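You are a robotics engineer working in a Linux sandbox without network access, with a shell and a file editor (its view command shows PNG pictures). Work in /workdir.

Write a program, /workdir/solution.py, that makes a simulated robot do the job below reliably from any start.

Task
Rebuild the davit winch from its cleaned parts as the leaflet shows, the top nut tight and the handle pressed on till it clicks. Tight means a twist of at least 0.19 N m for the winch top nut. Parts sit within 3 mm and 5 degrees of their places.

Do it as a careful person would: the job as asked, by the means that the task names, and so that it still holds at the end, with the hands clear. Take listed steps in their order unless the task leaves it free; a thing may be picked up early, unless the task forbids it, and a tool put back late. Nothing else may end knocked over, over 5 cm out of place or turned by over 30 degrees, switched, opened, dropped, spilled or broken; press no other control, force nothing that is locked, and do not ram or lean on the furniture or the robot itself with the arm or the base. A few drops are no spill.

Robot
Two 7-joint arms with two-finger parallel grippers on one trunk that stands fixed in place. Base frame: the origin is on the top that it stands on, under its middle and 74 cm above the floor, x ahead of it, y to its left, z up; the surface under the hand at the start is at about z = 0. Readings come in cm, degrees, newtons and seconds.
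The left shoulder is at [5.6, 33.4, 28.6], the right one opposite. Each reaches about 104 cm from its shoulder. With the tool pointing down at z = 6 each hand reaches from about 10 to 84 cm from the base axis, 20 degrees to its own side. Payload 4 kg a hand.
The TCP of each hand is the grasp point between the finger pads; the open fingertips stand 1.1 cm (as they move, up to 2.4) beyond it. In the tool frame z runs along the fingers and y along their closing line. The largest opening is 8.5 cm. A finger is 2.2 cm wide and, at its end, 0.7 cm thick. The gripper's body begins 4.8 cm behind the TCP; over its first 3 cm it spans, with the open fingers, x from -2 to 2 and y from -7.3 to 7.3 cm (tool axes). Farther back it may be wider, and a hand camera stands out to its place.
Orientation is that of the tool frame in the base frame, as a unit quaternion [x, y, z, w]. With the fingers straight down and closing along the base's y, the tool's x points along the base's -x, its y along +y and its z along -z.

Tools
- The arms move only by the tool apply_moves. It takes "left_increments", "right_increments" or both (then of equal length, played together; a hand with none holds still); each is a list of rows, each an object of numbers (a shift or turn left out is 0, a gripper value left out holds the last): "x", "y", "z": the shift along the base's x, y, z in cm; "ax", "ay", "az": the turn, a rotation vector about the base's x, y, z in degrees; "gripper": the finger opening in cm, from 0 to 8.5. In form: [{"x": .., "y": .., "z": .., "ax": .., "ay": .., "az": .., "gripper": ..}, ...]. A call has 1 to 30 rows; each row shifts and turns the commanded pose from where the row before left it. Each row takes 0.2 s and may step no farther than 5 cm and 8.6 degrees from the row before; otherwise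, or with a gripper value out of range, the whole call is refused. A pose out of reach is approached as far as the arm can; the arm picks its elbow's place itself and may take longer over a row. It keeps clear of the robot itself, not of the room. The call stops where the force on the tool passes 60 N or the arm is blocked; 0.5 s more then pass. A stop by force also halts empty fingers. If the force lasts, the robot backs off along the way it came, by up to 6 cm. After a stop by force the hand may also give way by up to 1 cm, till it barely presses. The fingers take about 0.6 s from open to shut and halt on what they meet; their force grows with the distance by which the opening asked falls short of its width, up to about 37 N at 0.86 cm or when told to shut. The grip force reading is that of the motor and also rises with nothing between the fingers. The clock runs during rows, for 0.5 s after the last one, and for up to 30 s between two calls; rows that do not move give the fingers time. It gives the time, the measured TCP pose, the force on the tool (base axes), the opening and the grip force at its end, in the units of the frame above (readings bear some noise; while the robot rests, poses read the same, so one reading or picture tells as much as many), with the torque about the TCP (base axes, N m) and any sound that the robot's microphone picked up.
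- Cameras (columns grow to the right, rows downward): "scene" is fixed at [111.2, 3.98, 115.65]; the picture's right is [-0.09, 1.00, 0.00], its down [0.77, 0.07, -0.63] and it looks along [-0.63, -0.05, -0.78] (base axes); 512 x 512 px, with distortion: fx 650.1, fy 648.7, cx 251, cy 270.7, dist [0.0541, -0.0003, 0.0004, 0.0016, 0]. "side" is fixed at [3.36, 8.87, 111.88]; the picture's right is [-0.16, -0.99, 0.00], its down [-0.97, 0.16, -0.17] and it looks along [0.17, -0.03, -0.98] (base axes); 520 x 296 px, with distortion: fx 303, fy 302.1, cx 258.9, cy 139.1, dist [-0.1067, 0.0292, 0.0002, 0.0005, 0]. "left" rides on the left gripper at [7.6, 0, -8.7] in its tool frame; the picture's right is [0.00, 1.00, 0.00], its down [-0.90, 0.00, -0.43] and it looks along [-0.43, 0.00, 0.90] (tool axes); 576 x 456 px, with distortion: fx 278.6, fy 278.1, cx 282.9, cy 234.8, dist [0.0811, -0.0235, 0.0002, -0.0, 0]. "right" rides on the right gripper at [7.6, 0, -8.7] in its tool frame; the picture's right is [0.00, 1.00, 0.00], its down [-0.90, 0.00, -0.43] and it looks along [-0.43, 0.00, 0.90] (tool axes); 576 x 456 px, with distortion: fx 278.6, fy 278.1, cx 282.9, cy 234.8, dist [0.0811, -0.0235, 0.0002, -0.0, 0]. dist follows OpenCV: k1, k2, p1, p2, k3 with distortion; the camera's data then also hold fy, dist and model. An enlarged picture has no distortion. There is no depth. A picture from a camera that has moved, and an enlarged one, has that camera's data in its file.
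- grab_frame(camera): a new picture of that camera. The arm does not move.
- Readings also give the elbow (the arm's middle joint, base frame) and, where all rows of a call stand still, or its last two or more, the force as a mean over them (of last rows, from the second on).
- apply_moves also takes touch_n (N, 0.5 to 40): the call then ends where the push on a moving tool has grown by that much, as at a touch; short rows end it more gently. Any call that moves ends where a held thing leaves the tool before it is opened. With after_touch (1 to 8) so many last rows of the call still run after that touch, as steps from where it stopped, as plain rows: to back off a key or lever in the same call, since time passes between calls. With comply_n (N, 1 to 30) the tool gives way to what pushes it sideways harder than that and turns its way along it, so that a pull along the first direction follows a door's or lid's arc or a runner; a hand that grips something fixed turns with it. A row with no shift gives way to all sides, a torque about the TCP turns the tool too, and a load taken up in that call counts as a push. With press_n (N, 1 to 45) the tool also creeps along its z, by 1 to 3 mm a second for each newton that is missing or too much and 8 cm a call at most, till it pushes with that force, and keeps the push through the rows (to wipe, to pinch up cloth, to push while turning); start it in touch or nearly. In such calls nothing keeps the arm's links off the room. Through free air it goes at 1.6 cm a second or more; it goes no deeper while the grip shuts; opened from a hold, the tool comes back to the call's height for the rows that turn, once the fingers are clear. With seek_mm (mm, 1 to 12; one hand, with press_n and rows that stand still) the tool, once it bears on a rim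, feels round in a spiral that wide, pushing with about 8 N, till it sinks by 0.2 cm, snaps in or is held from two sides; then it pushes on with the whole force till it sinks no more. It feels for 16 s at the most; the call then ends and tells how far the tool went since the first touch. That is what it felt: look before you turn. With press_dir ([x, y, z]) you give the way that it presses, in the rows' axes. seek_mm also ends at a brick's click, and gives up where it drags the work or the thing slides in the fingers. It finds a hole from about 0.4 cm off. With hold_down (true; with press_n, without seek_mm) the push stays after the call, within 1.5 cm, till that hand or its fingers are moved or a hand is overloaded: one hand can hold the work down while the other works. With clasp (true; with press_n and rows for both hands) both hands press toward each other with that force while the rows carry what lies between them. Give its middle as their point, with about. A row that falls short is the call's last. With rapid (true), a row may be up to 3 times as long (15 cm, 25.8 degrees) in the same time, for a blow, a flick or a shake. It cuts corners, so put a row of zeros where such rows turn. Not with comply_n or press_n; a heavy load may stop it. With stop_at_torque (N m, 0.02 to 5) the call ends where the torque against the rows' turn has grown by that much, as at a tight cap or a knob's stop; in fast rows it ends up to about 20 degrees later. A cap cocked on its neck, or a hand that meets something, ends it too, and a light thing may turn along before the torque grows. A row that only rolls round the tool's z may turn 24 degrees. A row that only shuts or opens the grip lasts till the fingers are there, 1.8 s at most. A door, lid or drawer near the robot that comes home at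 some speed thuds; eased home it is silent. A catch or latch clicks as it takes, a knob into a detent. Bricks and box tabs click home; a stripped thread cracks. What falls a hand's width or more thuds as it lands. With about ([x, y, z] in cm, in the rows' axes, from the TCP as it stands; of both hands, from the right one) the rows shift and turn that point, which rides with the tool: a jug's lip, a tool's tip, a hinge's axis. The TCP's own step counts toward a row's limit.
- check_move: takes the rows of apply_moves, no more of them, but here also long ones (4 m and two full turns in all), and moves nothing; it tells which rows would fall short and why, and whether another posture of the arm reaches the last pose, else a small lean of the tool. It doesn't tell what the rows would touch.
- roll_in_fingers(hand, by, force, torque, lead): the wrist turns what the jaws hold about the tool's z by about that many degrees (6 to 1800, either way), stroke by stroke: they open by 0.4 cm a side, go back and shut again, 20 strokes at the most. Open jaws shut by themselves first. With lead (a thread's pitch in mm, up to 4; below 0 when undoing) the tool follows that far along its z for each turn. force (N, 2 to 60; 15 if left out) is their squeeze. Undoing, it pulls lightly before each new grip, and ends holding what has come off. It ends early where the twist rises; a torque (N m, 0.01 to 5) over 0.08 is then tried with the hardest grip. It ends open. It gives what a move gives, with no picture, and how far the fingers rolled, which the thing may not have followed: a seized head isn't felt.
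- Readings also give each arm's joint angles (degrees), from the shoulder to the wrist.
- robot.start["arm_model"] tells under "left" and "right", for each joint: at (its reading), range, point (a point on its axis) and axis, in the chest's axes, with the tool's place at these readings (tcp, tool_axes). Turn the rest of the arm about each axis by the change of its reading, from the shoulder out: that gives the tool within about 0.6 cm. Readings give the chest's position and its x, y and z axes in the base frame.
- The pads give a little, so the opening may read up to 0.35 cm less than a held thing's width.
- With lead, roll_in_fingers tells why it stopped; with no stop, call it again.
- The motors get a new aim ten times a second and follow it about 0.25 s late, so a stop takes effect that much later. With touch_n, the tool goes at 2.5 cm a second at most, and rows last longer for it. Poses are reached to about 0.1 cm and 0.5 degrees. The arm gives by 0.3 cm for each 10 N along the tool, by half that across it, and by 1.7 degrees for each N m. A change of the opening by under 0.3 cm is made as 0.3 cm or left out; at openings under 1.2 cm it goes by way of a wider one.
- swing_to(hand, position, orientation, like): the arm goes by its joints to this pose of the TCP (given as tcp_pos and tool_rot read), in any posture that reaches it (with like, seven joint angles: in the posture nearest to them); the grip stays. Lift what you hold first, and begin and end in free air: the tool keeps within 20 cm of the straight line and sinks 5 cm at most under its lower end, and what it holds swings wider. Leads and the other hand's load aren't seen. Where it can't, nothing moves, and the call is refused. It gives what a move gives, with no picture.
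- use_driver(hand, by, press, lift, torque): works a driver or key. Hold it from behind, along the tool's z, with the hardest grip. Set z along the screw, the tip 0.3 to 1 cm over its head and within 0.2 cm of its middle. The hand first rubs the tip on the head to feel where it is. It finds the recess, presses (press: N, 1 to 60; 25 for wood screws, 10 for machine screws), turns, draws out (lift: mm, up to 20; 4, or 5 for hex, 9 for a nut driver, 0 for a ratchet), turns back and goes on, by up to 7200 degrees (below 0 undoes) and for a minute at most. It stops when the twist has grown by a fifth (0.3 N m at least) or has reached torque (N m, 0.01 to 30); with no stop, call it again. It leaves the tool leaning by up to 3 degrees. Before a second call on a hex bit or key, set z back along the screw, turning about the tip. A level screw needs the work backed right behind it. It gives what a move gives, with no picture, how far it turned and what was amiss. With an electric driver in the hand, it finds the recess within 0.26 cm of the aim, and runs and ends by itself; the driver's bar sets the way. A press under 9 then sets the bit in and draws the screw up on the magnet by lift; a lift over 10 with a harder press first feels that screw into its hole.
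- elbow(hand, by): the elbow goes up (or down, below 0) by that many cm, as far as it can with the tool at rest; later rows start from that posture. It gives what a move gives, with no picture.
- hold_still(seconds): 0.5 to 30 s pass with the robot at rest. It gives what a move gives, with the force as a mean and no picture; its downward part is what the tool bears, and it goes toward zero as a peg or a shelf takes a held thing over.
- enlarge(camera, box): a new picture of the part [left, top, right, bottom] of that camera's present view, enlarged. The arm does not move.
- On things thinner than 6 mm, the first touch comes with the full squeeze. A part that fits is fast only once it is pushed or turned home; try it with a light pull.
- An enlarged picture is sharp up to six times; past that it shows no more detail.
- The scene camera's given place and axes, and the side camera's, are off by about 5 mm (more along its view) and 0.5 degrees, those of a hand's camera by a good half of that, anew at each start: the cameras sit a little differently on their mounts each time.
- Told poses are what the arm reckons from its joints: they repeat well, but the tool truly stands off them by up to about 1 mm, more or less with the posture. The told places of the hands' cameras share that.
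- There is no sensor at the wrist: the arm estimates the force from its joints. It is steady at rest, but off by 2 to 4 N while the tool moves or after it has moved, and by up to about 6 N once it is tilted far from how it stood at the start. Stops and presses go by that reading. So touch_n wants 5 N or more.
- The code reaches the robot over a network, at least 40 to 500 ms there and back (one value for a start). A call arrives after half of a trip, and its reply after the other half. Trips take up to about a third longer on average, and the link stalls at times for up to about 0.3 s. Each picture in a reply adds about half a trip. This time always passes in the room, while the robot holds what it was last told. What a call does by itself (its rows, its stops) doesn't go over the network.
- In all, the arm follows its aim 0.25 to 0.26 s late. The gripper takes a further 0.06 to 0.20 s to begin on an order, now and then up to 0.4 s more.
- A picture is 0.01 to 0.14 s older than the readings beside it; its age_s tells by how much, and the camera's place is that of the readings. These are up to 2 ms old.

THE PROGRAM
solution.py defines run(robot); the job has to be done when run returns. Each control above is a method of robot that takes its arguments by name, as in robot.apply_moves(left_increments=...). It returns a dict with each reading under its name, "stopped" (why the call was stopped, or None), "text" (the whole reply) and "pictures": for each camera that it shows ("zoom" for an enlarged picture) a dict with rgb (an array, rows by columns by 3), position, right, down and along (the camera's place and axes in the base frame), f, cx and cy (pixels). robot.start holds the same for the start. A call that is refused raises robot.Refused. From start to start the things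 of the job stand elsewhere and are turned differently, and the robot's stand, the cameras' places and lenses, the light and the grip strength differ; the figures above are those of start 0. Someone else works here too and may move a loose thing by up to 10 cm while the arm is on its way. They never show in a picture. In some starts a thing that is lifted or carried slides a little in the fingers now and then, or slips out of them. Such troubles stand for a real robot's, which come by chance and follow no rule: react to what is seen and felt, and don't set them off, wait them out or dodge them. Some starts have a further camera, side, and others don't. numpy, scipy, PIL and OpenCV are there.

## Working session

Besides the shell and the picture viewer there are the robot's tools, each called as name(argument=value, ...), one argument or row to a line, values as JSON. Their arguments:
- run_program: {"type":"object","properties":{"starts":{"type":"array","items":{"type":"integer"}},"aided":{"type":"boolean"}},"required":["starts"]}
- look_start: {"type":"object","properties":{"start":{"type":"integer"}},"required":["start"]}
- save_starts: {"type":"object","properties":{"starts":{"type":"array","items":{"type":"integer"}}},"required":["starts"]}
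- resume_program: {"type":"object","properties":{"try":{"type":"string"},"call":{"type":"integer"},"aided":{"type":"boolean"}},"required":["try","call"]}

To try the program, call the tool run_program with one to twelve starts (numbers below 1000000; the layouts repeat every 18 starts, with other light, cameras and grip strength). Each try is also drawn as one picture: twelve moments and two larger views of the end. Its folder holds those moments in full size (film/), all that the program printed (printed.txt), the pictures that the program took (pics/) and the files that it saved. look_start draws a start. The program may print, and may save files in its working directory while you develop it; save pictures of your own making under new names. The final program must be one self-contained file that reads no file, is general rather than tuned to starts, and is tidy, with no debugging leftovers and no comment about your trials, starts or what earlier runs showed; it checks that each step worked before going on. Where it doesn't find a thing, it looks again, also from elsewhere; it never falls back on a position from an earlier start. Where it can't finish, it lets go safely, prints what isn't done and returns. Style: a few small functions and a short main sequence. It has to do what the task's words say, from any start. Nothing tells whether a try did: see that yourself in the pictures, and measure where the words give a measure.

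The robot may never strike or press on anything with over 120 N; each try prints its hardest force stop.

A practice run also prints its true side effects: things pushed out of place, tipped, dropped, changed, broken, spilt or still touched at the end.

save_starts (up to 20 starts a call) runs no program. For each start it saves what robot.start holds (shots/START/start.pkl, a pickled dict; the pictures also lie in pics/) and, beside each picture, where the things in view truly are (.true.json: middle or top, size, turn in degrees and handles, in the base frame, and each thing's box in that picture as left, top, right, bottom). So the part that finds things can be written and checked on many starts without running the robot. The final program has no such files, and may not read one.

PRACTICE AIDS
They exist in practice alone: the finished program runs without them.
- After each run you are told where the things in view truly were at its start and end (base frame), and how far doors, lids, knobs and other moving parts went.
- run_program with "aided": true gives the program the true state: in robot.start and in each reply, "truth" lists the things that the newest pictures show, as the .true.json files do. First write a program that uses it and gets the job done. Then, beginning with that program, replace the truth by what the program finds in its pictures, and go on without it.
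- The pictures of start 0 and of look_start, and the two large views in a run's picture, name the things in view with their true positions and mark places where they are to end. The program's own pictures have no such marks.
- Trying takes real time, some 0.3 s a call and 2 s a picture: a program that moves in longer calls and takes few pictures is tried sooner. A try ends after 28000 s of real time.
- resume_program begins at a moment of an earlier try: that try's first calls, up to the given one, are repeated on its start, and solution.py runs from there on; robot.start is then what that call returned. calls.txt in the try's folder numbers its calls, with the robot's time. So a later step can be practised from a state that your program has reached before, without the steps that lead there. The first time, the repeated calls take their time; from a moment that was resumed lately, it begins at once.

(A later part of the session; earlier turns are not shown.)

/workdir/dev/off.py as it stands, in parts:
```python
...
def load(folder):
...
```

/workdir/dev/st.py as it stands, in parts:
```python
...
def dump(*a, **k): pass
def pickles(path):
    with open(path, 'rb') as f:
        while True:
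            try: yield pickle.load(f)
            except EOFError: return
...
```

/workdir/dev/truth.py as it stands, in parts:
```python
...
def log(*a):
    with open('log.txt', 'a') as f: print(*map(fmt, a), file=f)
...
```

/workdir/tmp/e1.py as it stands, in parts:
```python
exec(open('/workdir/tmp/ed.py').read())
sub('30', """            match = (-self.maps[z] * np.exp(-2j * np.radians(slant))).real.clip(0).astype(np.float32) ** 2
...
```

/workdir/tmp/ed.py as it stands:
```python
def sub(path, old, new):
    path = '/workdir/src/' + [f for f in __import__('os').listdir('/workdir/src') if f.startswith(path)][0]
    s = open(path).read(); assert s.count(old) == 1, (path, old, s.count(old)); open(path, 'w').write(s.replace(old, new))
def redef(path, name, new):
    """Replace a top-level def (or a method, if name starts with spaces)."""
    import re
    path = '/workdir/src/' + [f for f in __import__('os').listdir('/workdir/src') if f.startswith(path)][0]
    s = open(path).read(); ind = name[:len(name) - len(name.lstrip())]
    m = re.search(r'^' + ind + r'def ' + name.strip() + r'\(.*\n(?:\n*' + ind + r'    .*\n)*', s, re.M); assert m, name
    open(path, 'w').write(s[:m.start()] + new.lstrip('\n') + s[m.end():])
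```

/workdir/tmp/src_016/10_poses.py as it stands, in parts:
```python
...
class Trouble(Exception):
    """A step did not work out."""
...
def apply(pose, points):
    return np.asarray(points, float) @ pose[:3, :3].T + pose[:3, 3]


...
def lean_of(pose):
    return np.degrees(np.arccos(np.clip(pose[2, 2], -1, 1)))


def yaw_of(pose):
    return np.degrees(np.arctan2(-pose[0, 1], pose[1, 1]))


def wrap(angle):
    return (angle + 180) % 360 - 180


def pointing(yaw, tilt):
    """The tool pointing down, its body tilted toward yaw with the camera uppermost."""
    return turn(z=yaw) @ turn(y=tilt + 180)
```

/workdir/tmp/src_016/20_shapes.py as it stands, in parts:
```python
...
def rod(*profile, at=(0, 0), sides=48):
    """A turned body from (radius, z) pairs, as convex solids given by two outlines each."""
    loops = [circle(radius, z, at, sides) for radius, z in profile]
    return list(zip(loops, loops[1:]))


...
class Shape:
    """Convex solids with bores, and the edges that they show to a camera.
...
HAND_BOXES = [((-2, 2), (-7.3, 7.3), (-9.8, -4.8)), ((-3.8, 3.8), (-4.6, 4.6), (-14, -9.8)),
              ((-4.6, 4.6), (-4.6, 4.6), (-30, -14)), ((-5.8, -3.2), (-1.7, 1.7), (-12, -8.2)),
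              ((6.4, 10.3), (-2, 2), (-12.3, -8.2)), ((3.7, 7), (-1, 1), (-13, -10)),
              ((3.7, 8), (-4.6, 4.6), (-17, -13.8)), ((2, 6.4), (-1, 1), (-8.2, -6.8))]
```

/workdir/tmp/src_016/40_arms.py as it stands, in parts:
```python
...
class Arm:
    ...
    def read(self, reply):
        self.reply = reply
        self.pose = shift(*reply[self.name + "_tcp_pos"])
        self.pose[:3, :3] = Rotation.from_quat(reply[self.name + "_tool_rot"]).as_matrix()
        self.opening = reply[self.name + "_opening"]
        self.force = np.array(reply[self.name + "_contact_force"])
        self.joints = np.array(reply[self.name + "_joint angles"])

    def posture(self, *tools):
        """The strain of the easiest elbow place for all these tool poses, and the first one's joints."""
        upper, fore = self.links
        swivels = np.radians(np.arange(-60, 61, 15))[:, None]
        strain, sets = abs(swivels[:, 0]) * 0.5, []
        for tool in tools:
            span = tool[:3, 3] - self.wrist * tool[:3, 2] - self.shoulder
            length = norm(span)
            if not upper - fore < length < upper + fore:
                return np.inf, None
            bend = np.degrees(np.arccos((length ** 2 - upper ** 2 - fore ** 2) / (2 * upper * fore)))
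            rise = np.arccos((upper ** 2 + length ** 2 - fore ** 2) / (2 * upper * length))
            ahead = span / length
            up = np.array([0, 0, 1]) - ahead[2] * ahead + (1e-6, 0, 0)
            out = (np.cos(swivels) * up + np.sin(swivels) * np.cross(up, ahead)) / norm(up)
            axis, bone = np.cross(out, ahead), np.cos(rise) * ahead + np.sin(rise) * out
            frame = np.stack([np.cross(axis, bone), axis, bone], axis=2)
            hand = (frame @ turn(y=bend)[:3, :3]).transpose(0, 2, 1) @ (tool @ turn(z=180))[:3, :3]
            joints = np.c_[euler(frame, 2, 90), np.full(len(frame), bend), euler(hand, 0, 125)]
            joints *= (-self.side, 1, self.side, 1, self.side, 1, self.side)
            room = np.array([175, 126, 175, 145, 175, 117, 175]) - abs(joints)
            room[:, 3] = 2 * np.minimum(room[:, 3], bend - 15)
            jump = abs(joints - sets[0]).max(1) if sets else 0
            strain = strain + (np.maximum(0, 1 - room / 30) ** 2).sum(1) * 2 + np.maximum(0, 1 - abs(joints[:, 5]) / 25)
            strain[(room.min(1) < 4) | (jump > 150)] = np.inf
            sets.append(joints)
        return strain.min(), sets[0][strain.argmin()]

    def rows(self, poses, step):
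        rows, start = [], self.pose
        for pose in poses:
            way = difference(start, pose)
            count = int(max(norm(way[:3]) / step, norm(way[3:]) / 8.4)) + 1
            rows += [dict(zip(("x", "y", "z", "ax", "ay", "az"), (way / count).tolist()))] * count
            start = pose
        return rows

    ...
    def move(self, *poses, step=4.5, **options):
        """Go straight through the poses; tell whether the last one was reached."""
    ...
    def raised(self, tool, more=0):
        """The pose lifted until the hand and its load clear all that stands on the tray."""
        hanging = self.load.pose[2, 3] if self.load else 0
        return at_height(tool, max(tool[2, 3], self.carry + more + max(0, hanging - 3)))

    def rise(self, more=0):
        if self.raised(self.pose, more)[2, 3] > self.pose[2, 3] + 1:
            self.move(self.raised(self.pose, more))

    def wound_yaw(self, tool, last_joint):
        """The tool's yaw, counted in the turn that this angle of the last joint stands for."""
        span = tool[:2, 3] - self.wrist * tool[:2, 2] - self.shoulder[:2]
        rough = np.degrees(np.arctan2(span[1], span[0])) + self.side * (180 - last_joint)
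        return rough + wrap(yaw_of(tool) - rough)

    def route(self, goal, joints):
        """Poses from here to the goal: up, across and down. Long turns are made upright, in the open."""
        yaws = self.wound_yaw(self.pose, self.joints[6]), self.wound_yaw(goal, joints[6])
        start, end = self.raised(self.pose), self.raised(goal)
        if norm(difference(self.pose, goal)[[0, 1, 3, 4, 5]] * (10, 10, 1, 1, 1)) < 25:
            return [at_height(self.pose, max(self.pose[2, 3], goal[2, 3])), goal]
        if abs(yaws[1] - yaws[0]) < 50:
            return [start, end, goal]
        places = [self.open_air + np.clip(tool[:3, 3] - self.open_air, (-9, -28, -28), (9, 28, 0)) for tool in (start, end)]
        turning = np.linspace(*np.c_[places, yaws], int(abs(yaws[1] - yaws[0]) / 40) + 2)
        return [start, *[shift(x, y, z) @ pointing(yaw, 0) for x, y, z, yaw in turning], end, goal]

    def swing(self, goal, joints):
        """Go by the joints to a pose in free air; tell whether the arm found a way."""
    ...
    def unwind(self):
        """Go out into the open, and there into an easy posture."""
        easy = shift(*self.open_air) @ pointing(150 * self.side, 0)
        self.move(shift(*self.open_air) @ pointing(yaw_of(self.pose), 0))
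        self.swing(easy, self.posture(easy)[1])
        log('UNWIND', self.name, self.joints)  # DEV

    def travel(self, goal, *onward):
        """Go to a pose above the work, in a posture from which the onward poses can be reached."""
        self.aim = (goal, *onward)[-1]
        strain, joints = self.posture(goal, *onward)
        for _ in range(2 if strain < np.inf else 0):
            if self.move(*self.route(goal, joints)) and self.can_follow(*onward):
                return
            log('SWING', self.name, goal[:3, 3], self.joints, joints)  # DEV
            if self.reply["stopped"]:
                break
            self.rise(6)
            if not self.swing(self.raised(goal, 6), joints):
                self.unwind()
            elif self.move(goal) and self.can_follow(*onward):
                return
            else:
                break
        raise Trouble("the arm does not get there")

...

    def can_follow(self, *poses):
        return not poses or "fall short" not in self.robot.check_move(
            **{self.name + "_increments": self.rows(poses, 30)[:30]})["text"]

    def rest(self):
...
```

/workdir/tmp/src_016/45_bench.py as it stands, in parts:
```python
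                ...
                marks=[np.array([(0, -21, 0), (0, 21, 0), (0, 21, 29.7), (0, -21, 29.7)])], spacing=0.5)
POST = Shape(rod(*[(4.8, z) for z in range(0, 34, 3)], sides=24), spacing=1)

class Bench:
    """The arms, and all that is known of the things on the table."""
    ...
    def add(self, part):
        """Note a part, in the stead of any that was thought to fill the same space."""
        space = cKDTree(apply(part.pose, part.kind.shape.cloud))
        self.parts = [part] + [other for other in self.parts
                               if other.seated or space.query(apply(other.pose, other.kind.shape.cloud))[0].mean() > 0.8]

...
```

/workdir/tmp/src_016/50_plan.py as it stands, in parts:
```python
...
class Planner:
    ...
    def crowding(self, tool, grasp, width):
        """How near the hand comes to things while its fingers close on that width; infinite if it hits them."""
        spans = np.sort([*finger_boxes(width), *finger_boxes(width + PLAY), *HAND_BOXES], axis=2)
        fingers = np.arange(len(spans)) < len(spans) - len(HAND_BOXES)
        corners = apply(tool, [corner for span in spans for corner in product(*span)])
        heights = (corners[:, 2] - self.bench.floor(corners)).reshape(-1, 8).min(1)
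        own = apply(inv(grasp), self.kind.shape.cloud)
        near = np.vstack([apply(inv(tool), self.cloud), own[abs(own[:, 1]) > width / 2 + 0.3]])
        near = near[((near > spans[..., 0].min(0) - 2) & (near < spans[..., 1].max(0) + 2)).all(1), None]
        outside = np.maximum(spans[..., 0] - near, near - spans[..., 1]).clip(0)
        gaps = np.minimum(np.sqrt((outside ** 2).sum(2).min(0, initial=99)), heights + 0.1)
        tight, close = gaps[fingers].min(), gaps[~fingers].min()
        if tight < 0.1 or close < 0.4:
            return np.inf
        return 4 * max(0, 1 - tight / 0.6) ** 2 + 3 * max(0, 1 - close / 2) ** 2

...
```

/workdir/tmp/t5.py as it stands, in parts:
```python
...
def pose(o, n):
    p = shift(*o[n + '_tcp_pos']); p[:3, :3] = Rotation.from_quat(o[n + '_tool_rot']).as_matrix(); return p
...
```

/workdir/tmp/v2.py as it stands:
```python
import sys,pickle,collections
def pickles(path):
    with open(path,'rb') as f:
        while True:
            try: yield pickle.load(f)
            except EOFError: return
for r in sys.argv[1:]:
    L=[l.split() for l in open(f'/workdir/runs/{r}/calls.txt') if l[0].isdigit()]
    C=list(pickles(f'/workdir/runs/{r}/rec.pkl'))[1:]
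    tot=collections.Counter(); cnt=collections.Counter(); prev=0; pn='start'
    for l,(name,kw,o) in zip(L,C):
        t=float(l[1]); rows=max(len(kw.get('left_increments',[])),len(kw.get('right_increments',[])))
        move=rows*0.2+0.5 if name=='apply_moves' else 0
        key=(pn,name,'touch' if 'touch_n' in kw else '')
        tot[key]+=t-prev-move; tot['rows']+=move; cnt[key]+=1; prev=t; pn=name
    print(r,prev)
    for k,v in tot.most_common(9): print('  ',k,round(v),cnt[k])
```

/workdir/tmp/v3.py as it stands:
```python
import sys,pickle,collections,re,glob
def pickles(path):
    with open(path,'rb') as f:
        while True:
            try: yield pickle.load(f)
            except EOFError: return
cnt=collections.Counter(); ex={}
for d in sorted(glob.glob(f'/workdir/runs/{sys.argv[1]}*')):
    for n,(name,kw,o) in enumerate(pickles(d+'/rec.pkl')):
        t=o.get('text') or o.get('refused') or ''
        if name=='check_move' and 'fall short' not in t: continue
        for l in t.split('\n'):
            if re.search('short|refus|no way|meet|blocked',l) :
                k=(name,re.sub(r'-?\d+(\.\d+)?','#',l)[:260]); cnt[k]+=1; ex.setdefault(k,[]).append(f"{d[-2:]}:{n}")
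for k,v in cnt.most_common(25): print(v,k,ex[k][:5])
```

```bash
cd /workdir && cat tmp/v4.py; python3 tmp/v3.py 016; grep -h "TROUBLE\|SWING\|UNWIND" runs/016*/log.txt | cut -c1-170 | head -60
```

```text
# fall-shorts with the state: run calls...
import sys,pickle,re,numpy as np
exec(open('/workdir/src/10_poses.py').read()); np.set_printoptions(precision=0,suppress=True,linewidth=200)
def pickles(path):
    with open(path,'rb') as f:
        while True:
            try: yield pickle.load(f)
            except EOFError: return
r=sys.argv[1]; C=list(pickles(f'/workdir/runs/{r}/rec.pkl'))
for a in sys.argv[2:]:
    lo,hi=(list(map(int,a.split('-')))*2)[:2]
    for n in range(lo,hi+1):
        name,kw,o=C[n]; t=o.get('text') or o.get('refused') or ''
        h=kw.get('hand') or kw.get('camera') or ('left' if 'left_increments' in kw else 'right')
        why=' '.join(re.findall(r'\(row \d+: (.*?)\)\s*$',t,re.M))[:110] or o.get('refused','')
        s=''
        if h+'_tcp_pos' in o:
            P=np.eye(4); P[:3,:3]=Rotation.from_quat(o[h+'_tool_rot']).as_matrix(); p=np.array(o[h+'_tcp_pos'])
            s=f"{p} yaw {yaw_of(P):.0f} tilt {180-lean_of(P):.0f} wrist {p-31*P[:3,2]} elbow {np.array(o[h+'_elbow'])} j {np.array(o[h+'_joint angles'])}"
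        if name=='swing_to': s+=f" -> {np.array(kw['position'])} like {np.array(kw['like'])}"
        print(n,name[:5],h,s,why)
32 ('swing_to', 'it found no way there; nothing moved') ['37:240', '38:206', '38:212', '38:234', '38:236']
29 ('apply_moves', 'right hand out of reach, approached as far as the arm can: row # (row #: the arm would meet the other arm; short by # cm and # degrees)') ['37:238', '37:243', '37:246', '37:247', '37:250']
19 ('apply_moves', 'right hand out of reach, approached as far as the arm can: row # (row #: joint #, # at its end (# is at the shoulder); short by # cm and # degrees)') ['38:75', '38:76', '38:92', '38:204', '38:205']
10 ('apply_moves', "right hand out of reach, approached as far as the arm can: row # (row #: the arm would meet the robot's body; short by # cm and # degrees)") ['38:78', '38:80', '38:83', '38:85', '38:88']
7 ('check_move', 'right hand would fall short: row # (row #: the arm would meet the other arm; short by # cm and # degrees; no clear posture reaches the last pose from here; it does with the tool turned by [#, #, #] degrees about the base axes)') ['38:489', '38:493', '38:496', '38:500', '38:503']
5 ('apply_moves', 'left hand out of reach, approached as far as the arm can: row # (row #: joint # at its end (# is at the shoulder); short by # cm and # degrees)') ['36:365', '40:340', '41:474', '43:201', '43:206']
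5 ('check_move', 'right hand would fall short: row # (row #: the arm would meet the other arm; short by # cm and # degrees; another posture of the arm reaches the last pose)') ['41:543', '41:547', '41:550', '41:557', '41:561']
4 ('apply_moves', 'left hand out of reach, approached as far as the arm can: row # (row #: the arm would meet the other arm; short by # cm and # degrees)') ['36:173', '36:176', '38:300', '38:305']
2 ('apply_moves', "left hand out of reach, approached as far as the arm can: row # (row #: the arm would meet the robot's body; short by # cm and # degrees)") ['41:78', '43:229']
1 ('apply_moves', 'left hand out of reach, approached as far as the arm can: row # (row #: joint #, # at its end (# is at the shoulder); short by # cm and # degrees)') ['41:331']
SWING left [ 32.85 -12.27   9.36] [  92.    57.4   22.5   64.    26.2   88.1 -124.1] [  82.03   62.91   -0.     65.24   41.     88.14 -139.32]
TROUBLE the arm does not get there call 176
TROUBLE the carrier is not in the fingers call 225
SWING left [40.16 -3.16 31.87] [175.3 -39.6  94.5  84.   42.   87.2 -27.8] [46.46 22.31 -0.   76.52 -0.32 76.19  3.6 ]
TROUBLE the pawl is not in the fingers call 415
TROUBLE the pawl is not in the fingers call 435
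TROUBLE the pawl is not in the fingers call 463
TROUBLE the spacer is not where it should be call 576
SWING right [16.29 30.79  9.14] [ -93.5  -63.1 -120.5   28.9  -58.5  107.   -48.3] [ 76.63  61.3   -0.    45.69  -8.99  77.94 -59.37]
UNWIND right [ 29.3   5.4  -1.   65.2   0.  109.4  -0.2]
SWING right [16.29 30.79  9.14] [ 74.2  58.3 -10.3  29.3  -0.4  97.1 -64.8] [ 76.63  61.3   -0.    45.69  -8.99  77.94 -59.37]
TROUBLE the arm does not get there call 246
SWING right [16.15 30.55  9.16] [ 84.5  50.5  23.5  46.7 -27.9  85.6 -89.5] [  76.31   54.39   -0.     60.97  -10.86   62.24 -101.45]
TROUBLE the arm does not get there call 250
TROUBLE no pawl is within reach call 296
TROUBLE no pawl is within reach call 312
TROUBLE no pawl is within reach call 316
TROUBLE no pawl is within reach call 320
TROUBLE no pawl is within reach call 324
TROUBLE no pawl is within reach call 328
TROUBLE no pawl is within reach call 332
TROUBLE no pawl is within reach call 336
TROUBLE no pawl is within reach call 340
TROUBLE no pawl is within reach call 344
TROUBLE no pawl is within reach call 348
TROUBLE no pawl is within reach call 352
SWING right [ 14.18 -16.31   8.32] [172.8 -76.2  39.4 126.6  44.4 117.4 175.3] [107.18  58.49 -35.29 139.5   54.9   75.09 149.66]
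TROUBLE the arm does not get there call 78
SWING right [ 14.18 -16.31   8.32] [ 98.6  58.6 -50.1 138.8  50.9  87.7 147.6] [107.18  58.49 -35.29 139.5   54.9   75.09 149.66]
TROUBLE the arm does not get there call 83
SWING right [ 14.18 -16.31   8.32] [ 97.8  58.5 -50.7 138.9  51.   88.  147.4] [107.18  58.49 -35.29 139.5   54.9   75.09 149.66]
TROUBLE the arm does not get there call 88
SWING right [ 20. -78.  36.] [-101.6   47.8  -87.6   92.8   45.2  117.7  175.4] [-72.73  21.87   0.    69.38  -0.    88.74  72.73]
SWING right [31.24 27.31  9.76] [ -71.9  -43.  -136.    91.6   21.8   25.3  -72.2] [  86.19   50.8    -0.     96.2    89.45   43.16 -136.26]
SWING right [ 33.83 -13.27   9.02] [  88.8   74.9  127.3  110.4  -59.9  117.6 -175.3] [  11.59   57.02   36.14  139.68  -84.81   88.15 -165.68]
UNWIND right [ 31.2   5.6   0.9  64.9   0.2 109.6  -0.1]
SWING right [ 33.83 -13.27   9.02] [  81.    68.   130.5  107.8  -52.6  117.5 -175.2] [  11.59   57.02   36.14  139.68  -84.81   88.15 -165.68]
UNWIND right [ 34.2   5.2   4.8  65.4  -0.6 109.3   0.3]
TROUBLE the arm does not get there call 214
SWING right [ 33.84 -13.31   9.05] [  88.8   75.2  127.5  110.5  -59.8  117.5 -175.3] [  11.3    57.21   36.03  139.36  -84.42   88.38 -165.86]
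UNWIND right [  88.    65.5  129.3  103.6  -52.7  117.6 -175.2]
SWING right [ 33.84 -13.31   9.05] [  87.9   65.7  129.3  104.   -52.7  117.4 -175.3] [  11.3    57.21   36.03  139.36  -84.42   88.38 -165.86]
UNWIND right [ 34.    5.2   4.5  65.5  -0.5 109.2   0. ]
TROUBLE the arm does not get there call 240
SWING right [ 20. -78.  36.] [  95.2   35.5  -21.6  103.2   49.8   92.2 -152.4] [-72.73  21.87   0.    69.38  -0.    88.74  72.73]
TROUBLE the arm does not get there call 254
SWING right [15.17  9.4   8.43] [-77.6 -46.6   7.8 138.1 -21.4  79.9  79.5] [ 119.32   59.44   17.42   90.94   36.14   71.39 -144.75]
UNWIND right [ 27.1   5.6  -3.3  65.    0.1 109.5  -0.6]
SWING right [ 33.85 -13.39   9.06] [  88.6   75.1  127.9  111.   -59.7  117.5 -174.9] [  10.79   57.58   35.82  139.06  -84.04   88.74 -165.64]
UNWIND right [  87.8   65.6  129.6  104.   -52.8  117.6 -175.4]
SWING right [ 33.85 -13.39   9.06] [  87.8   65.7  129.6  104.3  -52.7  117.5 -175.2] [  10.79   57.58   35.82  139.06  -84.04   88.74 -165.64]
UNWIND right [ 31.1   5.4   1.3  65.2  -0.3 109.5  -0.1]
TROUBLE the arm does not get there call 278
SWING left [ 32.79 -12.47   9.27] [ -86.1  -60.  -149.    64.2   20.7   83.4 -119.5] [  82.32   62.9    -0.     65.54   41.42   87.73 -139.52]
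UNWIND left [-119.5   -7.4 -138.7   64.7   -4.7  109.5  -62.2]
SWING left [ 32.79 -12.47   9.27] [ -86.4  -60.3 -149.2   63.9   20.8   83.6 -119.8] [  82.32   62.9    -0.     65.54   41.42   87.73 -139.52]
UNWIND left [-118.9   -7.7 -136.8   64.    -5.8  110.4  -61.1]
TROUBLE the arm does not get there call 309
SWING right [25.5  14.07  6.51] [ 101.5   54.3    9.8   78.5   46.9   85.6 -135.2] [  96.37   65.8    -0.     77.7    53.23   82.8  -147.67]
TROUBLE the arm does not get there call 462
```

```bash
cd /workdir && cat > tmp/e2.py <<'EOF'
exec(open('/workdir/tmp/ed.py').read())
sub('20', """              ((3.7, 8), (-4.6, 4.6), (-17, -13.8)), ((2, 6.4), (-1, 1), (-8.2, -6.8))]
""", """              ((3.7, 8), (-4.6, 4.6), (-17, -13.8)), ((2, 6.4), (-1, 1), (-8.2, -6.8))]
HAND_CORNERS = np.array([corner for spans in HAND_BOXES for corner in product(*spans)])
""")
sub('40', """            room[:, 3] = 2 * np.minimum(room[:, 3], bend - 15)
            jump = abs(joints - sets[0]).max(1) if sets else 0
            strain = strain + (np.maximum(0, 1 - room / 30) ** 2).sum(1) * 2 + np.maximum(0, 1 - abs(joints[:, 5]) / 25)
""", """            room[:, 3] = 2 * np.minimum(room[:, 3], bend - 15)
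            upright = self.side * (self.wound_yaw(tool, joints[:, 6]) - self.bearing(self.turning_place(tool)))
            room = np.c_[room, 189 - abs(upright - 180), 4 + 10 * self.clearance(tool, self.shoulder + upper * bone)]
            jump = abs(joints - sets[0]).max(1) if sets else 0
            strain = strain + (np.maximum(0, 1 - room / 30) ** 2).sum(1) * 2 + np.maximum(0, 1 - abs(joints[:, 5]) / 25)
""")
sub('40', """    def posture(self, *tools):
""", """    def clearance(self, tool, elbows):
        \"\"\"For each elbow place, how far the arm stays from the trunk and from the other arm's room.\"\"\"
        wrist, column = apply(tool, (0, 0, -self.wrist)), self.shoulder[:2] * (1, -1)
        limbs = np.concatenate([np.linspace(elbows, wrist, 5), np.linspace(wrist, [apply(tool, (0, 0, -12))] * len(elbows), 4)])
        trunk = np.hypot(limbs[..., 0] + 0.27 * (limbs[..., 2] - 6), limbs[..., 1]) - 8
        hand = norm(apply(tool, HAND_CORNERS)[:, :2] - column, axis=1).min() - 9.5
        return np.minimum(trunk, norm(limbs[..., :2] - column, axis=2) - 13.5).min(0).clip(None, hand)

    def posture(self, *tools):
""")
redef('40', '    wound_yaw', '''
    def bearing(self, point):
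        return np.degrees(np.arctan2(*(point - self.shoulder)[1::-1]))

    def wound_yaw(self, tool, last_joint):
        """The tool's yaw, counted in the turn that this angle of the last joint stands for."""
        rough = self.bearing(apply(tool, (0, 0, -self.wrist))) + self.side * (180 - last_joint)
        return rough + wrap(yaw_of(tool) - rough)

    def turning_place(self, tool):
        """The point in the open that is nearest to this pose."""
        return self.open_air + np.clip(self.raised(tool)[:3, 3] - self.open_air, (-9, -28, -28), (9, 28, 0))
''')
sub('40', """        places = [self.open_air + np.clip(tool[:3, 3] - self.open_air, (-9, -28, -28), (9, 28, 0)) for tool in (start, end)]
        turning = np.linspace(*np.c_[places, yaws], int(abs(yaws[1] - yaws[0]) / 40) + 2)
""", """        places = self.turning_place(start), self.turning_place(end)
        turning = np.linspace(*np.c_[places, yaws], int(abs(yaws[1] - yaws[0]) / 40) + 2)
""")
sub('45', "POST = Shape(rod(*[(4.8, z)", "POST = Shape(rod(*[(5.3, z)")
EOF
python3 tmp/e2.py && cat > tmp/w3.py <<'EOF'
# model clearance at all poses reached, and for the fall-shorts
exec(open('/workdir/dev/st.py').read())
import re,collections
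for d in sorted(glob.glob(f'/workdir/runs/{sys.argv[1]}*')):
    calls=pickles(d+'/rec.pkl'); start=next(calls)[2]
    b=Bench(types.SimpleNamespace(start=start)); ok=[];bad=[]
    for n,(name,kw,o) in enumerate(calls,1):
        if name!='apply_moves' or 'text' not in o: continue
        a=b.arms['right_increments' in kw]; a.read(o)
        c=a.clearance(a.pose,np.array([o[a.name+'_elbow']]))[0]
        (bad if 'would meet' in o['text'] else ok).append((round(c,1),n))
    print(d[-2:],'ok',sorted(ok)[:6],'| met',[c for c,n in sorted(bad)])
EOF
OMP_NUM_THREADS=1 python3 tmp/w3.py 016 | sed 's/np.float64//g'
```

```text
36 ok [((-3.8), 174), ((-2.8), 133), ((-2.7), 135), ((-2.6), 139), ((-2.6), 140), ((-2.6), 141)] | met [(-3.9), (-3.8)]
37 ok [((-3.5), 239), ((-3.5), 244), ((-3.5), 248), ((-2.8), 132), ((-2.5), 137), ((-2.4), 136)] | met [(-3.6), (-3.6), (-3.6), (-3.5), (-3.5)]
38 ok [((-4.1), 306), ((-4.0), 301), ((-3.4), 460), ((-2.9), 119), ((-2.8), 120), ((-2.7), 117)] | met [(-4.1), (-4.0), (-3.4), (-3.2), (-1.5), (-1.4), (-1.4), (-1.3), (-1.3), (-1.2), (3.1), (5.2), (12.9)]
39 ok [((-2.7), 259), ((-2.6), 258), ((-2.6), 262), ((-2.5), 260), ((-2.5), 261), ((-2.5), 263)] | met []
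40 ok [((-4.1), 398), ((-4.0), 403), ((-4.0), 418), ((-4.0), 438), ((-4.0), 443), ((-3.9), 423)] | met [(-4.1), (-4.1), (-4.1), (-4.0), (-3.9), (-3.9), (-1.9), (-1.6), (-1.5), (-1.5), (-1.5), (-1.5), (-1.5), (-1.5), (-1.5), (-1.5)]
41 ok [((-3.7), 544), ((-3.7), 556), ((-3.7), 560), ((-3.6), 542), ((-3.6), 549), ((-3.6), 551)] | met [(1.8), (17.4)]
42 ok [((20.7), 12), ((22.3), 22), ((26.3), 3), ((26.4), 9), ((27.1), 19), ((33.4), 6)] | met []
43 ok [((-3.4), 81), ((-3.4), 85), ((-3.4), 89), ((-2.7), 158), ((-2.7), 159), ((-2.7), 161)] | met [(-4.3), (-3.5), (-3.4), (-3.4), (-3.4), (-3.4), (-1.7)]
44 ok [((16.5), 27), ((16.6), 24), ((17.1), 36), ((17.9), 48), ((21.9), 12), ((23.7), 33)] | met []
```

```bash
cd /workdir && cat > tmp/w3.py <<'EOF'
# model clearance at all poses reached, and for the fall-shorts
exec(open('/workdir/dev/st.py').read())
import re,collections
rows=[]
for d in sorted(sum([glob.glob(f'/workdir/runs/{a}*') for a in sys.argv[1:]],[])):
    calls=pickles(d+'/rec.pkl'); start=next(calls)[2]
    b=Bench(types.SimpleNamespace(start=start))
    for n,(name,kw,o) in enumerate(calls,1):
        if name!='apply_moves' or 'text' not in o: continue
        a=b.arms['right_increments' in kw]; a.read(o); tool=a.pose; e=np.array(o[a.name+'_elbow'])
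        wrist, column = apply(tool, (0, 0, -a.wrist)), a.shoulder[:2] * (1, -1)
        L=[np.linspace(e,wrist,9),np.linspace(wrist,apply(tool,(0,0,-12)),6),apply(tool,HAND_CORNERS)]
        v=[np.hypot(l[:,0]+.27*(l[:,2]-6),l[:,1]).min() for l in L]+[norm(l[:,:2]-column,axis=1).min() for l in L]
        why='body' if "robot's body" in o['text'] else 'arm' if 'other arm' in o['text'] and 'would meet' in o['text'] else ''
        rows.append((d[-11:],n,a.name[0],why,np.round(v,1),tool[:3,3].round(0),round(yaw_of(tool)),round(180-lean_of(tool)),wrist.round(0),e.round(0)))
pickle.dump(rows,open('/workdir/tmp/w3.pkl','wb'))
np.set_printoptions(precision=1)
for k in range(6):
    print('comp',k)
    seen=set()
    for r in sorted((r for r in rows if not r[3]),key=lambda r:r[4][k]):
        key=(r[0],r[1]//25)
        if key in seen: continue
        seen.add(key); print('  ',*r)
        if len(seen)>3: break
print('met'); seen=set()
for r in rows:
    key=(r[0],r[3],*(r[4]//1.5))
    if r[3] and key not in seen: seen.add(key); print('  ',*r)
EOF
OMP_NUM_THREADS=1 python3 tmp/w3.py 016 017 018 | sed 's/np.float64//g; s/  */ /g'
```

```text
comp 0
 016_start43 230 l [ 7.2 7.2 5.1 40.4 40.4 35.6] [16. 22. 28.] -142 60 [-6. 6. 44.] [-25. 27. 56.]
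 016_start38 252 r [ 7.4 9. 5.4 28.5 27.1 21.2] [16. 3. 28.] 166 55 [-9. 9. 46.] [ 5. -12. 65.]
 016_start43 218 l [ 7.9 7.9 3.7 42.6 42.6 37.8] [14. 24. 8.] -143 61 [-7. 7. 23.] [-31. 18. 41.]
 016_start36 133 r [ 8.9 13.1 8.8 25. 15.1 6.7] [14. 21. 9.] -160 52 [-9. 13. 28.] [ 2. 0. 54.]
comp 1
 016_start43 230 l [ 7.2 7.2 5.1 40.4 40.4 35.6] [16. 22. 28.] -142 60 [-6. 6. 44.] [-25. 27. 56.]
 016_start43 218 l [ 7.9 7.9 3.7 42.6 42.6 37.8] [14. 24. 8.] -143 61 [-7. 7. 23.] [-31. 18. 41.]
 016_start38 252 r [ 7.4 9. 5.4 28.5 27.1 21.2] [16. 3. 28.] 166 55 [-9. 9. 46.] [ 5. -12. 65.]
 016_start36 145 r [ 9.4 12.7 7.7 25. 15.2 6.9] [14. 21. 22.] -160 52 [-9. 13. 41.] [ 4. -7. 62.]
comp 2
 016_start43 228 l [ 7.7 7.7 3.6 42.6 42.6 37.7] [14. 24. 22.] -142 60 [-7. 8. 37.] [-28. 26. 53.]
 016_start43 218 l [ 7.9 7.9 3.7 42.6 42.6 37.8] [14. 24. 8.] -143 61 [-7. 7. 23.] [-31. 18. 41.]
 016_start38 252 r [ 7.4 9. 5.4 28.5 27.1 21.2] [16. 3. 28.] 166 55 [-9. 9. 46.] [ 5. -12. 65.]
 016_start38 227 r [ 9.9 13.2 6.2 23.9 20.6 14.3] [15. 9. 2.] 166 60 [-11. 16. 18.] [-0. 5. 45.]
comp 3
 016_start38 306 l [15.5 37.8 31.2 9.4 9.4 7.5] [ 33. -13. 28.] -139 52 [ 14. -29. 47.] [ 3. -0. 54.]
 016_start36 174 l [18.8 38.1 31.3 9.7 9.7 7.5] [ 33. -12. 28.] -138 52 [ 15. -29. 47.] [ 6. 0. 55.]
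 016_start41 544 r [15.5 28. 22. 10.2 10. 5.8] [22. 22. 28.] 175 38 [ 3. 23. 52.] [ 1. -7. 61.]
 016_start41 562 r [17.7 27.1 21.2 10.2 10.1 5.9] [22. 22. 22.] 176 38 [ 3. 23. 46.] [ 4. -5. 60.]
comp 4
 016_start38 306 l [15.5 37.8 31.2 9.4 9.4 7.5] [ 33. -13. 28.] -139 52 [ 14. -29. 47.] [ 3. -0. 54.]
 016_start36 174 l [18.8 38.1 31.3 9.7 9.7 7.5] [ 33. -12. 28.] -138 52 [ 15. -29. 47.] [ 6. 0. 55.]
 016_start41 544 r [15.5 28. 22. 10.2 10. 5.8] [22. 22. 28.] 175 38 [ 3. 23. 52.] [ 1. -7. 61.]
 016_start41 556 r [15.9 25.5 19.9 10.3 10. 5.8] [22. 22. 10.] 176 38 [ 3. 23. 34.] [ 3. -0. 55.]
comp 5
 016_start40 398 r [35.7 41.4 32.2 20.9 16.5 5.4] [19. 29. 28.] -30 14 [25. 25. 58.] [22. -6. 57.]
 016_start40 403 r [35.5 41.7 32.4 20.9 16.5 5.5] [19. 29. 28.] -30 14 [26. 26. 58.] [22. -5. 56.]
 016_start40 438 r [35.4 41.8 32.5 21. 16.6 5.5] [19. 29. 28.] -30 14 [26. 26. 58.] [21. -5. 56.]
 016_start41 544 r [15.5 28. 22. 10.2 10. 5.8] [22. 22. 28.] 175 38 [ 3. 23. 52.] [ 1. -7. 61.]
met
 016_start36 173 l arm [17.6 35.7 28.6 9.6 9.6 7.5] [ 33. -12. 17.] -138 52 [ 15. -29. 36.] [ 5. -3. 51.]
 016_start36 176 l arm [23.2 35.6 28.5 9.7 9.7 7.6] [ 33. -12. 17.] -138 52 [ 15. -29. 36.] [11. -2. 52.]
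 016_start37 238 r arm [18.6 40.5 32.6 13.9 12.3 5.9] [16. 31. 22.] -165 10 [21. 32. 52.] [ 7. 5. 47.]
 016_start37 243 r arm [28.3 40.6 32.7 15.5 12.4 5.9] [16. 31. 22.] -165 10 [21. 32. 52.] [16. 1. 51.]
 016_start37 246 r arm [24.5 40.5 32.6 15.1 12.4 6. ] [16. 31. 22.] -165 10 [22. 32. 52.] [12. 2. 51.]
 016_start37 247 r arm [23. 39.3 30.3 15.7 12.5 6. ] [16. 31. 22.] 157 10 [21. 29. 52.] [10. -1. 55.]
 016_start37 250 r arm [30.1 39. 30.2 15.8 12.5 5.9] [16. 30. 22.] 150 10 [21. 28. 53.] [16. -3. 56.]
 016_start38 78 r body [ 6.6 14.2 9.4 30.9 48.2 41.1] [ 14. -16. 12.] 174 60 [-13. -13. 28.] [ 2. 2. 51.]
 016_start38 90 r body [20.9 20.9 14.8 47.4 47.4 41.9] [ 20. -16. 22.] 174 31 [ 4. -14. 48.] [ 35. -15. 53.]
 016_start38 160 r body [11.4 26.2 22.3 17.4 17.2 12.6] [31. 26. 22.] -154 48 [11. 16. 43.] [-5. -6. 59.]
 016_start38 251 r body [ 6.8 8.5 4.9 28.5 27.1 21.2] [16. 3. 23.] 166 55 [-9. 9. 41.] [ 4. -9. 63.]
 016_start38 255 r body [13.2 38.5 32.4 37. 67.5 62.3] [ 18. -37. 29.] 173 28 [ 4. -34. 57.] [-1. -3. 58.]
 016_start38 300 l arm [13.9 35.1 28.1 9.4 9.4 7.6] [ 33. -12. 16.] -139 52 [ 14. -28. 35.] [ 2. -3. 49.]
 016_start38 459 r arm [12.2 24.7 20.3 11. 10.7 6.1] [25. 14. 18.] 159 63 [-0. 24. 32.] [-0. 1. 53.]
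 016_start38 462 r arm [14.4 24.4 20.1 11.2 10.9 6.3] [25. 14. 18.] 159 63 [-0. 24. 32.] [ 2. 1. 53.]
 016_start40 387 r arm [31.8 42.7 33.9 18.3 14.1 7.6] [18. 34. 22.] 152 14 [24. 30. 52.] [19. -1. 52.]
 016_start40 392 r arm [30.9 43.1 34.3 19.5 14.3 7.9] [17. 35. 22.] 150 18 [25. 30. 51.] [18. -0. 52.]
 016_start40 397 r arm [36.4 40.4 31.2 20.8 16.5 5.4] [19. 29. 22.] -30 13 [26. 26. 52.] [23. -5. 56.]
 016_start40 402 r arm [36.2 40.6 31.4 20.9 16.5 5.4] [19. 29. 22.] -30 14 [26. 26. 52.] [23. -5. 55.]
 016_start40 407 r arm [30.7 43.4 34.7 19.6 14.3 8. ] [17. 35. 22.] 150 18 [25. 31. 51.] [18. -0. 52.]
 016_start40 422 r arm [36.3 40.5 31.3 21.1 16.6 5.6] [19. 29. 22.] -30 14 [26. 26. 52.] [23. -5. 56.]
 016_start41 78 l body [25.4 35.4 29.3 62.4 64.3 59.2] [15. 36. 29.] -165 25 [ 3. 31. 58.] [-27. 22. 53.]
 016_start41 130 r body [ 9.8 18.4 15.5 24.7 21. 13.8] [26. 21. 23.] -148 49 [ 7. 8. 43.] [-10. -11. 61.]
 016_start43 80 r arm [23.4 40.1 31.3 15.6 12.6 6. ] [16. 31. 22.] 180 10 [22. 31. 52.] [11. 1. 53.]
 016_start43 83 r arm [29.4 40.2 31.4 15.9 12.7 6.1] [16. 31. 22.] 180 10 [22. 31. 53.] [17. -0. 53.]
 016_start43 91 r arm [28.8 38.9 30.2 14.9 11.8 5.2] [16. 31. 23.] 150 10 [20. 28. 53.] [15. -3. 56.]
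 016_start43 229 l body [ 6.3 6.3 3.5 40.4 40.4 35.6] [16. 22. 22.] -142 60 [-6. 6. 37.] [-27. 23. 52.]
 /018_start8 98 l body [53.7 52.3 43.2 71.3 82.4 73.8] [13. 46. 24.] 135 22 [ 4. 54. 53.] [26. 35. 65.]
 /018_start8 104 l body [37.8 37.8 30.8 70.3 68.4 60.5] [ 9. 35. 36.] 167 28 [-5. 36. 63.] [-28. 49. 46.]
```

```bash
cd /workdir && ls -d runs/017* runs/018*; cat dev/x_gap.py; tail -n 60 runs/017*/printed.txt | cut -c1-220; tail -n 40 runs/018*/printed.txt | cut -c1-220
```

```text
runs/017_start8
runs/018_start8

import re
def big(arm, poses):
    rows, start = [], arm.pose
    for pose in poses:
        rows.append(dict(zip(("x", "y", "z", "ax", "ay", "az"), difference(start, pose).tolist()))); start = pose
    return rows
def probe(robot, arm, start, way):
    t = robot.check_move(**{arm.name + '_increments': big(arm, [start, shift(*way) @ start])})['text']
    m = re.search(r'row (\d): (.*?); short by ([\d.]+)', t)
    if not m: return 'ok'
    end = start[:3, 3] + way - np.array(way) / norm(way) * float(m[3])
    return f"{end[0]:.1f},{end[1]:.1f}{'' if m[1] == '2' else '!'} {m[2][:11] if 'joint' in m[2] else m[2][-5:]}"
def go(arm, pose):
    try: arm.travel(pose); return True
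    except Trouble: print('no way to', pose[:3, 3], yaw_of(pose), arm.joints)
def run(robot):
    robot = Rec(robot); bench = Bench(robot); L, R = bench.arms
    R.park(); L.grip(2)
    for yaw, tilt in ((0, 35), (0, 50), (45, 50), (-45, 45), (90, 60), (-90, 60), (-70, 50)):
        if go(L, shift(28, 30, 22) @ pointing(yaw, tilt)):
            for y in (26, 33.4, 40):
                print('own', yaw, tilt, y, [probe(robot, L, shift(28, y, z) @ pointing(yaw, tilt), (-23, 0, 0)) for z in (2, 10, 22)])
    for yaw, tilt in ((90, 50), (90, 62), (135, 50), (135, 62), (180, 50), (180, 62)):
        if go(L, shift(-12, 50, 24) @ pointing(yaw, tilt)):
            print('behind', yaw, tilt, L.joints, [probe(robot, L, shift(-15, 32.5, z) @ pointing(yaw, tilt), (16, 0, 0)) for z in (1.5, 8, 22)])
    L.park(); R.grip(2)
    for yaw, tilt in (180, 0), (180, 30), (180, 60), (150, 60), (-150, 60):
        if go(R, shift(30, -5, 22) @ pointing(yaw, tilt)):
            print('pole', yaw, tilt, [probe(robot, R, shift(33, y, 3) @ pointing(yaw, tilt), (-33, 0, 0)) for y in (10, 0, -8, -16)])
    for yaw, tilt in (-90, 30), (-90, 60), (-110, 50), (-135, 50):
        if go(R, shift(25, 20, 22) @ pointing(yaw, tilt)):
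            print('other', yaw, tilt, [probe(robot, R, shift(28, y, z) @ pointing(yaw, tilt), (-23, 0, 0)) for y in (26, 33.4, 40) for z in (2, 22)])
    print(sum('SWING' in l for l in open('log.txt')))
    raise SystemExit
left [ 54.3 -40.1  60.5 100.2  34.6 100.    6.3] 7.9
True [-71.   -0.3  19.9 102.6   0.2  77.5   0.9] 14.7 [5.4, 33.2, 70.69]
right [ 12.5  -8.1  62.3 100.1   7.   83.8  48.8] 23.1
True [-54.6  -0.8  36.1 102.9   0.5  77.8   0.8] 28.0 [5.4, -33.19, 70.68]
[ 63.5  63.1 -41.7  19.2  37.6 102.2 -76.6] 35.4
180 0 y 24 ["12.9robot's body", "12.9robot's body", '13.9']
180 0 y 28 ['16.5', "16.5robot's body", '17.3']
180 0 y 33.4 ['17.4', "17.5robot's body", '7.3!he shoulder)']
180 0 y 40 ['15.4!he shoulder)', '14.5!he shoulder)', '13.7!he shoulder)']
90 0 y 24 ['12.0', '12.4', '13.2']
90 0 y 28 ["17.5robot's body", "17.5robot's body", '18.6']
90 0 y 33.4 ["19.3robot's body", "19.3robot's body", '7.4!he shoulder)']
90 0 y 40 ['15.4!he shoulder)', '14.7!he shoulder)', '13.9!he shoulder)']
-135 0 y 24 ["15.5robot's body", "15.5robot's body", '16.5']
-135 0 y 28 ["18.0robot's body", "18.0robot's body", '18.7']
-135 0 y 33.4 ['17.5', '16.7', '7.1!he shoulder)']
-135 0 y 40 ['15.4!he shoulder)', '14.5!he shoulder)', '13.8!he shoulder)']
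-45 0 y 24 ["18.6robot's body", '18.9', '19.0']
-45 0 y 28 ["19.6robot's body", '20.0', '19.7']
-45 0 y 33.4 ["19.4robot's body", '19.9', '7.3!he shoulder)']
-45 0 y 40 ['15.4!he shoulder)', '14.5!he shoulder)', '13.6!he shoulder)']
Traceback (most recent call last):
  File "solution.py", line 1443, in run
    R.travel(shift(32, 28, 22) @ pointing(yaw, tilt))
    ~~~~~~~~^^^^^^^^^^^^^^^^^^^^^^^^^^^^^^^^^^^^^^^^^
  File "solution.py", line 703, in travel
    raise Trouble("the arm does not get there")
<run_path>.Trouble: the arm does not get there
own 0 35 26 ['12.2,26.0 joint 4 at ', '11.5,26.0 joint 4 at ', '11.8,26.0  body']
own 0 35 33.4 ['14.2,33.4  body', '14.1,33.4  body', '16.5,33.4  body']
own 0 35 40 ['12.2,40.0 joint 4 at ', '11.5,40.0 joint 4 at ', '13.8,40.0  body']
own 0 50 26 ['9.9,26.0  body', '10.2,26.0  body', '10.2,26.0  body']
own 0 50 33.4 ['12.0,33.4  body', '14.3,33.4  body', '14.2,33.4  body']
own 0 50 40 ['10.2,40.0  body', '11.2,40.0  body', '9.9,40.0  body']
own 45 50 26 ['13.5,26.0  body', '13.5,26.0  body', '15.2,26.0  body']
own 45 50 33.4 ['13.1,33.4  body', '14.8,33.4  body', '14.9,33.4  body']
own 45 50 40 ['6.0,40.0  body', '11.0,40.0  body', '10.5,40.0  body']
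own -45 45 26 ['5.4,26.0  body', '10.2,26.0  body', '9.6,26.0  body']
own -45 45 33.4 ['13.2,33.4  body', '14.6,33.4  body', '14.8,33.4  body']
own -45 45 40 ['13.9,40.0  body', '13.8,40.0  body', '14.2,40.0  body']
own 90 60 26 ['18.2,26.0  body', '21.1,26.0 joint 4 at ', '20.0,26.0  body']
own 90 60 33.4 ['16.1,33.4  body', '15.9,33.4  body', '17.2,33.4  body']
own 90 60 40 ['ok', '11.5,40.0  body', '10.0,40.0  body']
own -90 60 26 ['5.9,26.0  body', '10.8,26.0  body', '9.9,26.0  body']
own -90 60 33.4 ['16.2,33.4  body', '16.2,33.4  body', '16.1,33.4  body']
own -90 60 40 ['18.4,40.0  body', '20.0,40.0 joint 4, 7 ', '19.7,40.0  body']
own -70 50 26 ['ok', '9.7,26.0  body', '9.3,26.0  body']
own -70 50 33.4 ['14.9,33.4  body', '14.9,33.4  body', '15.4,33.4  body']
own -70 50 40 ['16.5,40.0 joint 4 at ', '17.1,40.0 joint 4 at ', '17.4,40.0  body']
behind 90 50 [ -92.9   32.6   31.4  102.5   10.9   91.5 -147.5] ['-4.3,32.5  body', '-4.3,32.5  body', '-3.9,32.5  body']
behind 90 62 [ -92.3   41.3   31.4   98.9   12.3   97.7 -147.2] ['-3.8,32.5  body', '-3.8,32.5  body', '-5.0,32.5  body']
behind 135 50 [-109.8   39.1   42.1   94.8   -8.9  103.6 -156.8] ['-0.6,32.5  body', '-1.9,32.5  body', '-2.0,32.5  body']
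behind 135 62 [-112.6   47.5   40.2   90.2   -7.8  111.6 -154.6] ['-0.1,32.5  body', '-1.9,32.5  body', '-2.0,32.5  body']
behind 180 50 [161.1  58.7 -78.8  99.4  12.2  92.9 111.7] ['ok', '-1.6,32.5  body', '-2.0,32.5  body']
behind 180 62 [163.2  65.8 -75.6  95.3   8.6  98.  112.3] ['ok', '-1.6,32.5  body', '-2.2,32.5  body']
pole 180 0 ['ok', '6.9,0.0  body', '3.8,-8.0  body', '22.3,-16.0 joint 4 at ']
pole 180 30 ['ok', '16.9,0.0  body', '7.7,-8.0  body', '5.6,-16.0! joint 4 at ']
pole 180 60 ['9.3,10.0  body', '9.2,0.0!  body', '10.9,-8.0  body', '15.1,-16.0! joint 4, 7 ']
pole 150 60 ['30.3,10.0  body', '14.1,0.0  body', '26.8,-8.0  body', '1.7,-16.0!  body']
no way to [30. -5. 22.] -150.0 [  99.8   34.8   15.9  111.6   45.6   73.6 -143.9]
other -90 30 ['11.5,26.0  body', '15.9,26.0 r arm', '17.9,33.4  body', '22.3,33.4 r arm', '17.9,40.0  body', '22.3,40.0 r arm']
other -90 60 ['ok', '9.8,26.0 r arm', '16.4,33.4  body', '18.5,33.4 r arm', '18.5,40.0  body', '20.1,40.0 r arm']
other -110 50 ['9.0,26.0  body', '9.5,26.0 r arm', '19.2,33.4  body', '20.7,33.4 r arm', '19.1,40.0  body', '24.4,40.0 r arm']
other -135 50 ['12.9,26.0  body', '19.5,26.0 r arm', '21.0,33.4  body', '24.8,33.4 r arm', '28.0,40.0 r arm', '7.8,40.0! r arm']
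4
```

```bash
cd /workdir && cat > tmp/e3.py <<'EOF'
exec(open('/workdir/tmp/ed.py').read())
redef('40', '    clearance', '''
    def clearance(self, tool, elbows):
        """For each elbow place, how far the arm stays from the leaning trunk and from the arms' columns."""
        wrist, columns = apply(tool, (0, 0, -self.wrist)), self.shoulder[:2] * [(1, 1), (1, -1)]
        limbs = np.concatenate([np.linspace(elbows, wrist, 5), np.linspace(wrist, [apply(tool, (0, 0, -12))] * len(elbows), 4)])
        trunk = np.hypot(limbs[..., 0] + 0.27 * (limbs[..., 2] - 6), limbs[..., 1]) - 7
        hand = norm(apply(tool, HAND_CORNERS)[:, None, :2] - columns, axis=2).min() - 5.5
        return np.minimum(2 * trunk, norm(limbs[..., :2] - columns[1], axis=2) - 9.5).min(0).clip(None, hand)
''')
sub('40', """            upright = self.side * (self.wound_yaw(tool, joints[:, 6]) - self.bearing(self.turning_place(tool)))
            room = np.c_[room, 189 - abs(upright - 180), 4 + 10 * self.clearance(tool, self.shoulder + upper * bone)]
            jump = abs(joints - sets[0]).max(1) if sets else 0
            strain = strain + (np.maximum(0, 1 - room / 30) ** 2).sum(1) * 2 + np.maximum(0, 1 - abs(joints[:, 5]) / 25)
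            strain[(room.min(1) < 4) | (jump > 150)] = np.inf
""", """            upright = 180 - self.side * (self.wound_yaw(tool, joints[:, 6]) - self.bearing(self.turning_place(tool)))
            jump, gap = abs(joints - sets[0]).max(1) if sets else 0, self.clearance(tool, self.shoulder + upper * bone)
            strain = strain + 2 * tightness(room, 30).sum(1) + tightness(abs(joints[:, 5]), 35) + 5 * tightness(gap, 5)
            strain[(room.min(1) < 4) | (jump > 150) | (abs(upright) > 185) | (gap < 0)] = np.inf
""")
sub('10', '''def pointing(yaw, tilt):''', '''def tightness(room, ample):
    """A cost that rises from 0 where the room is ample to 1 where there is none."""
    return np.maximum(0, 1 - room / ample) ** 2


def pointing(yaw, tilt):''')
sub('50', "return 4 * max(0, 1 - tight / 0.6) ** 2 + 3 * max(0, 1 - close / 2) ** 2", "return 4 * tightness(tight, 0.6) + 3 * tightness(close, 2)")
redef('40', '    travel', '''
    def travel(self, goal, *onward):
        """Go to a pose above the work, in a posture from which the onward poses can be reached."""
        self.aim = (goal, *onward)[-1]
        strain, joints = self.posture(goal, *onward)
        for attempt in range(3 if strain < np.inf else 0):
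            route = self.route(goal, joints)
            if self.can_follow(*route, *onward) and self.move(*route):
                return
            log('SWING', self.name, attempt, goal[:3, 3], self.joints, joints, self.robot.last['text'][:200])  # DEV
            self.rise(6)
            if attempt < 2 and not self.swing(self.raised(goal, 6), joints) and attempt == 0:
                self.unwind()
        raise Trouble("the arm does not get there")
''')
redef('40', '    can_follow', '''
    def can_follow(self, *poses):
        return "fall short" not in self.robot.check_move(**{self.name + "_increments": self.rows(poses, 999, 999)})["text"]
''')
sub('40', '''    def rows(self, poses, step):''', '''    def rows(self, poses, step, angle=8.4):''')
sub('40', "norm(way[3:]) / 8.4)) + 1", "norm(way[3:]) / angle)) + 1")
EOF
python3 tmp/e3.py; python3 tmp/v2.py 016_start36 | head -20; python3 - <<'EOF'
import pickle
def pickles(path):
    with open(path,'rb') as f:
        while True:
            try: yield pickle.load(f)
            except EOFError: return
k=0
for n,(name,kw,o) in enumerate(pickles('/workdir/runs/018_start8/rec.pkl')):
    if name=='check_move' and n%9==0: print(n,o['text'][:400].replace('\n',' | '), o.get('t'))
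EOF
```

```text
016_start36 1971.7
   rows 841 0
   ('enlarge', 'apply_moves', '') 297 72
   ('enlarge', 'enlarge', '') 288 76
   ('enlarge', 'apply_moves', 'touch') 149 24
   ('roll_in_fingers', 'roll_in_fingers', '') 127 2
   ('apply_moves', 'apply_moves', '') 82 272
   ('apply_moves', 'roll_in_fingers', '') 69 1
   ('apply_moves', 'hold_still', '') 54 48
   ('check_move', 'hold_still', '') 17 15
9 left hand would fall short: row 2 (row 2: the arm would meet the robot's body; short by 9.2 cm and 0.0 degrees; no clear posture reaches the last pose from here) None
18 left hand would fall short: row 2 (row 2: the arm would meet the robot's body; short by 5.2 cm and 0.0 degrees; no clear posture reaches the last pose from here) None
27 left hand would fall short: row 2 (row 2: the arm would meet the robot's body; short by 8.5 cm and 0.0 degrees; no clear posture reaches the last pose from here) None
45 left hand would fall short: row 2 (row 2: the arm would meet the robot's body; short by 9.2 cm and 0.0 degrees; no clear posture reaches the last pose from here) None
54 every row is in reach None
63 left hand would fall short: row 2 (row 2: the arm would meet the robot's body; short by 11.2 cm and 0.0 degrees; no clear posture reaches the last pose from here) None
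72 left hand would fall short: row 2 (row 2: the arm would meet the robot's body; short by 9.9 cm and 0.0 degrees; no clear posture reaches the last pose from here) None
108 left hand would fall short: row 2 (row 2: the arm would meet the robot's body; short by 2.6 cm and 0.0 degrees; no clear posture reaches the last pose from here) None
126 every row is in reach None
144 right hand would fall short: row 2 (row 2: the arm would meet the other arm; short by 17.3 cm and 0.0 degrees; no clear posture reaches the last pose from here) None
153 right hand would fall short: row 2 (row 2: the arm would meet the other arm; short by 15.1 cm and 0.0 degrees; no clear posture reaches the last pose from here) None
162 right hand would fall short: row 2 (row 2: the arm would meet the robot's body; short by 7.9 cm and 0.0 degrees; another posture of the arm reaches the last pose) None
```

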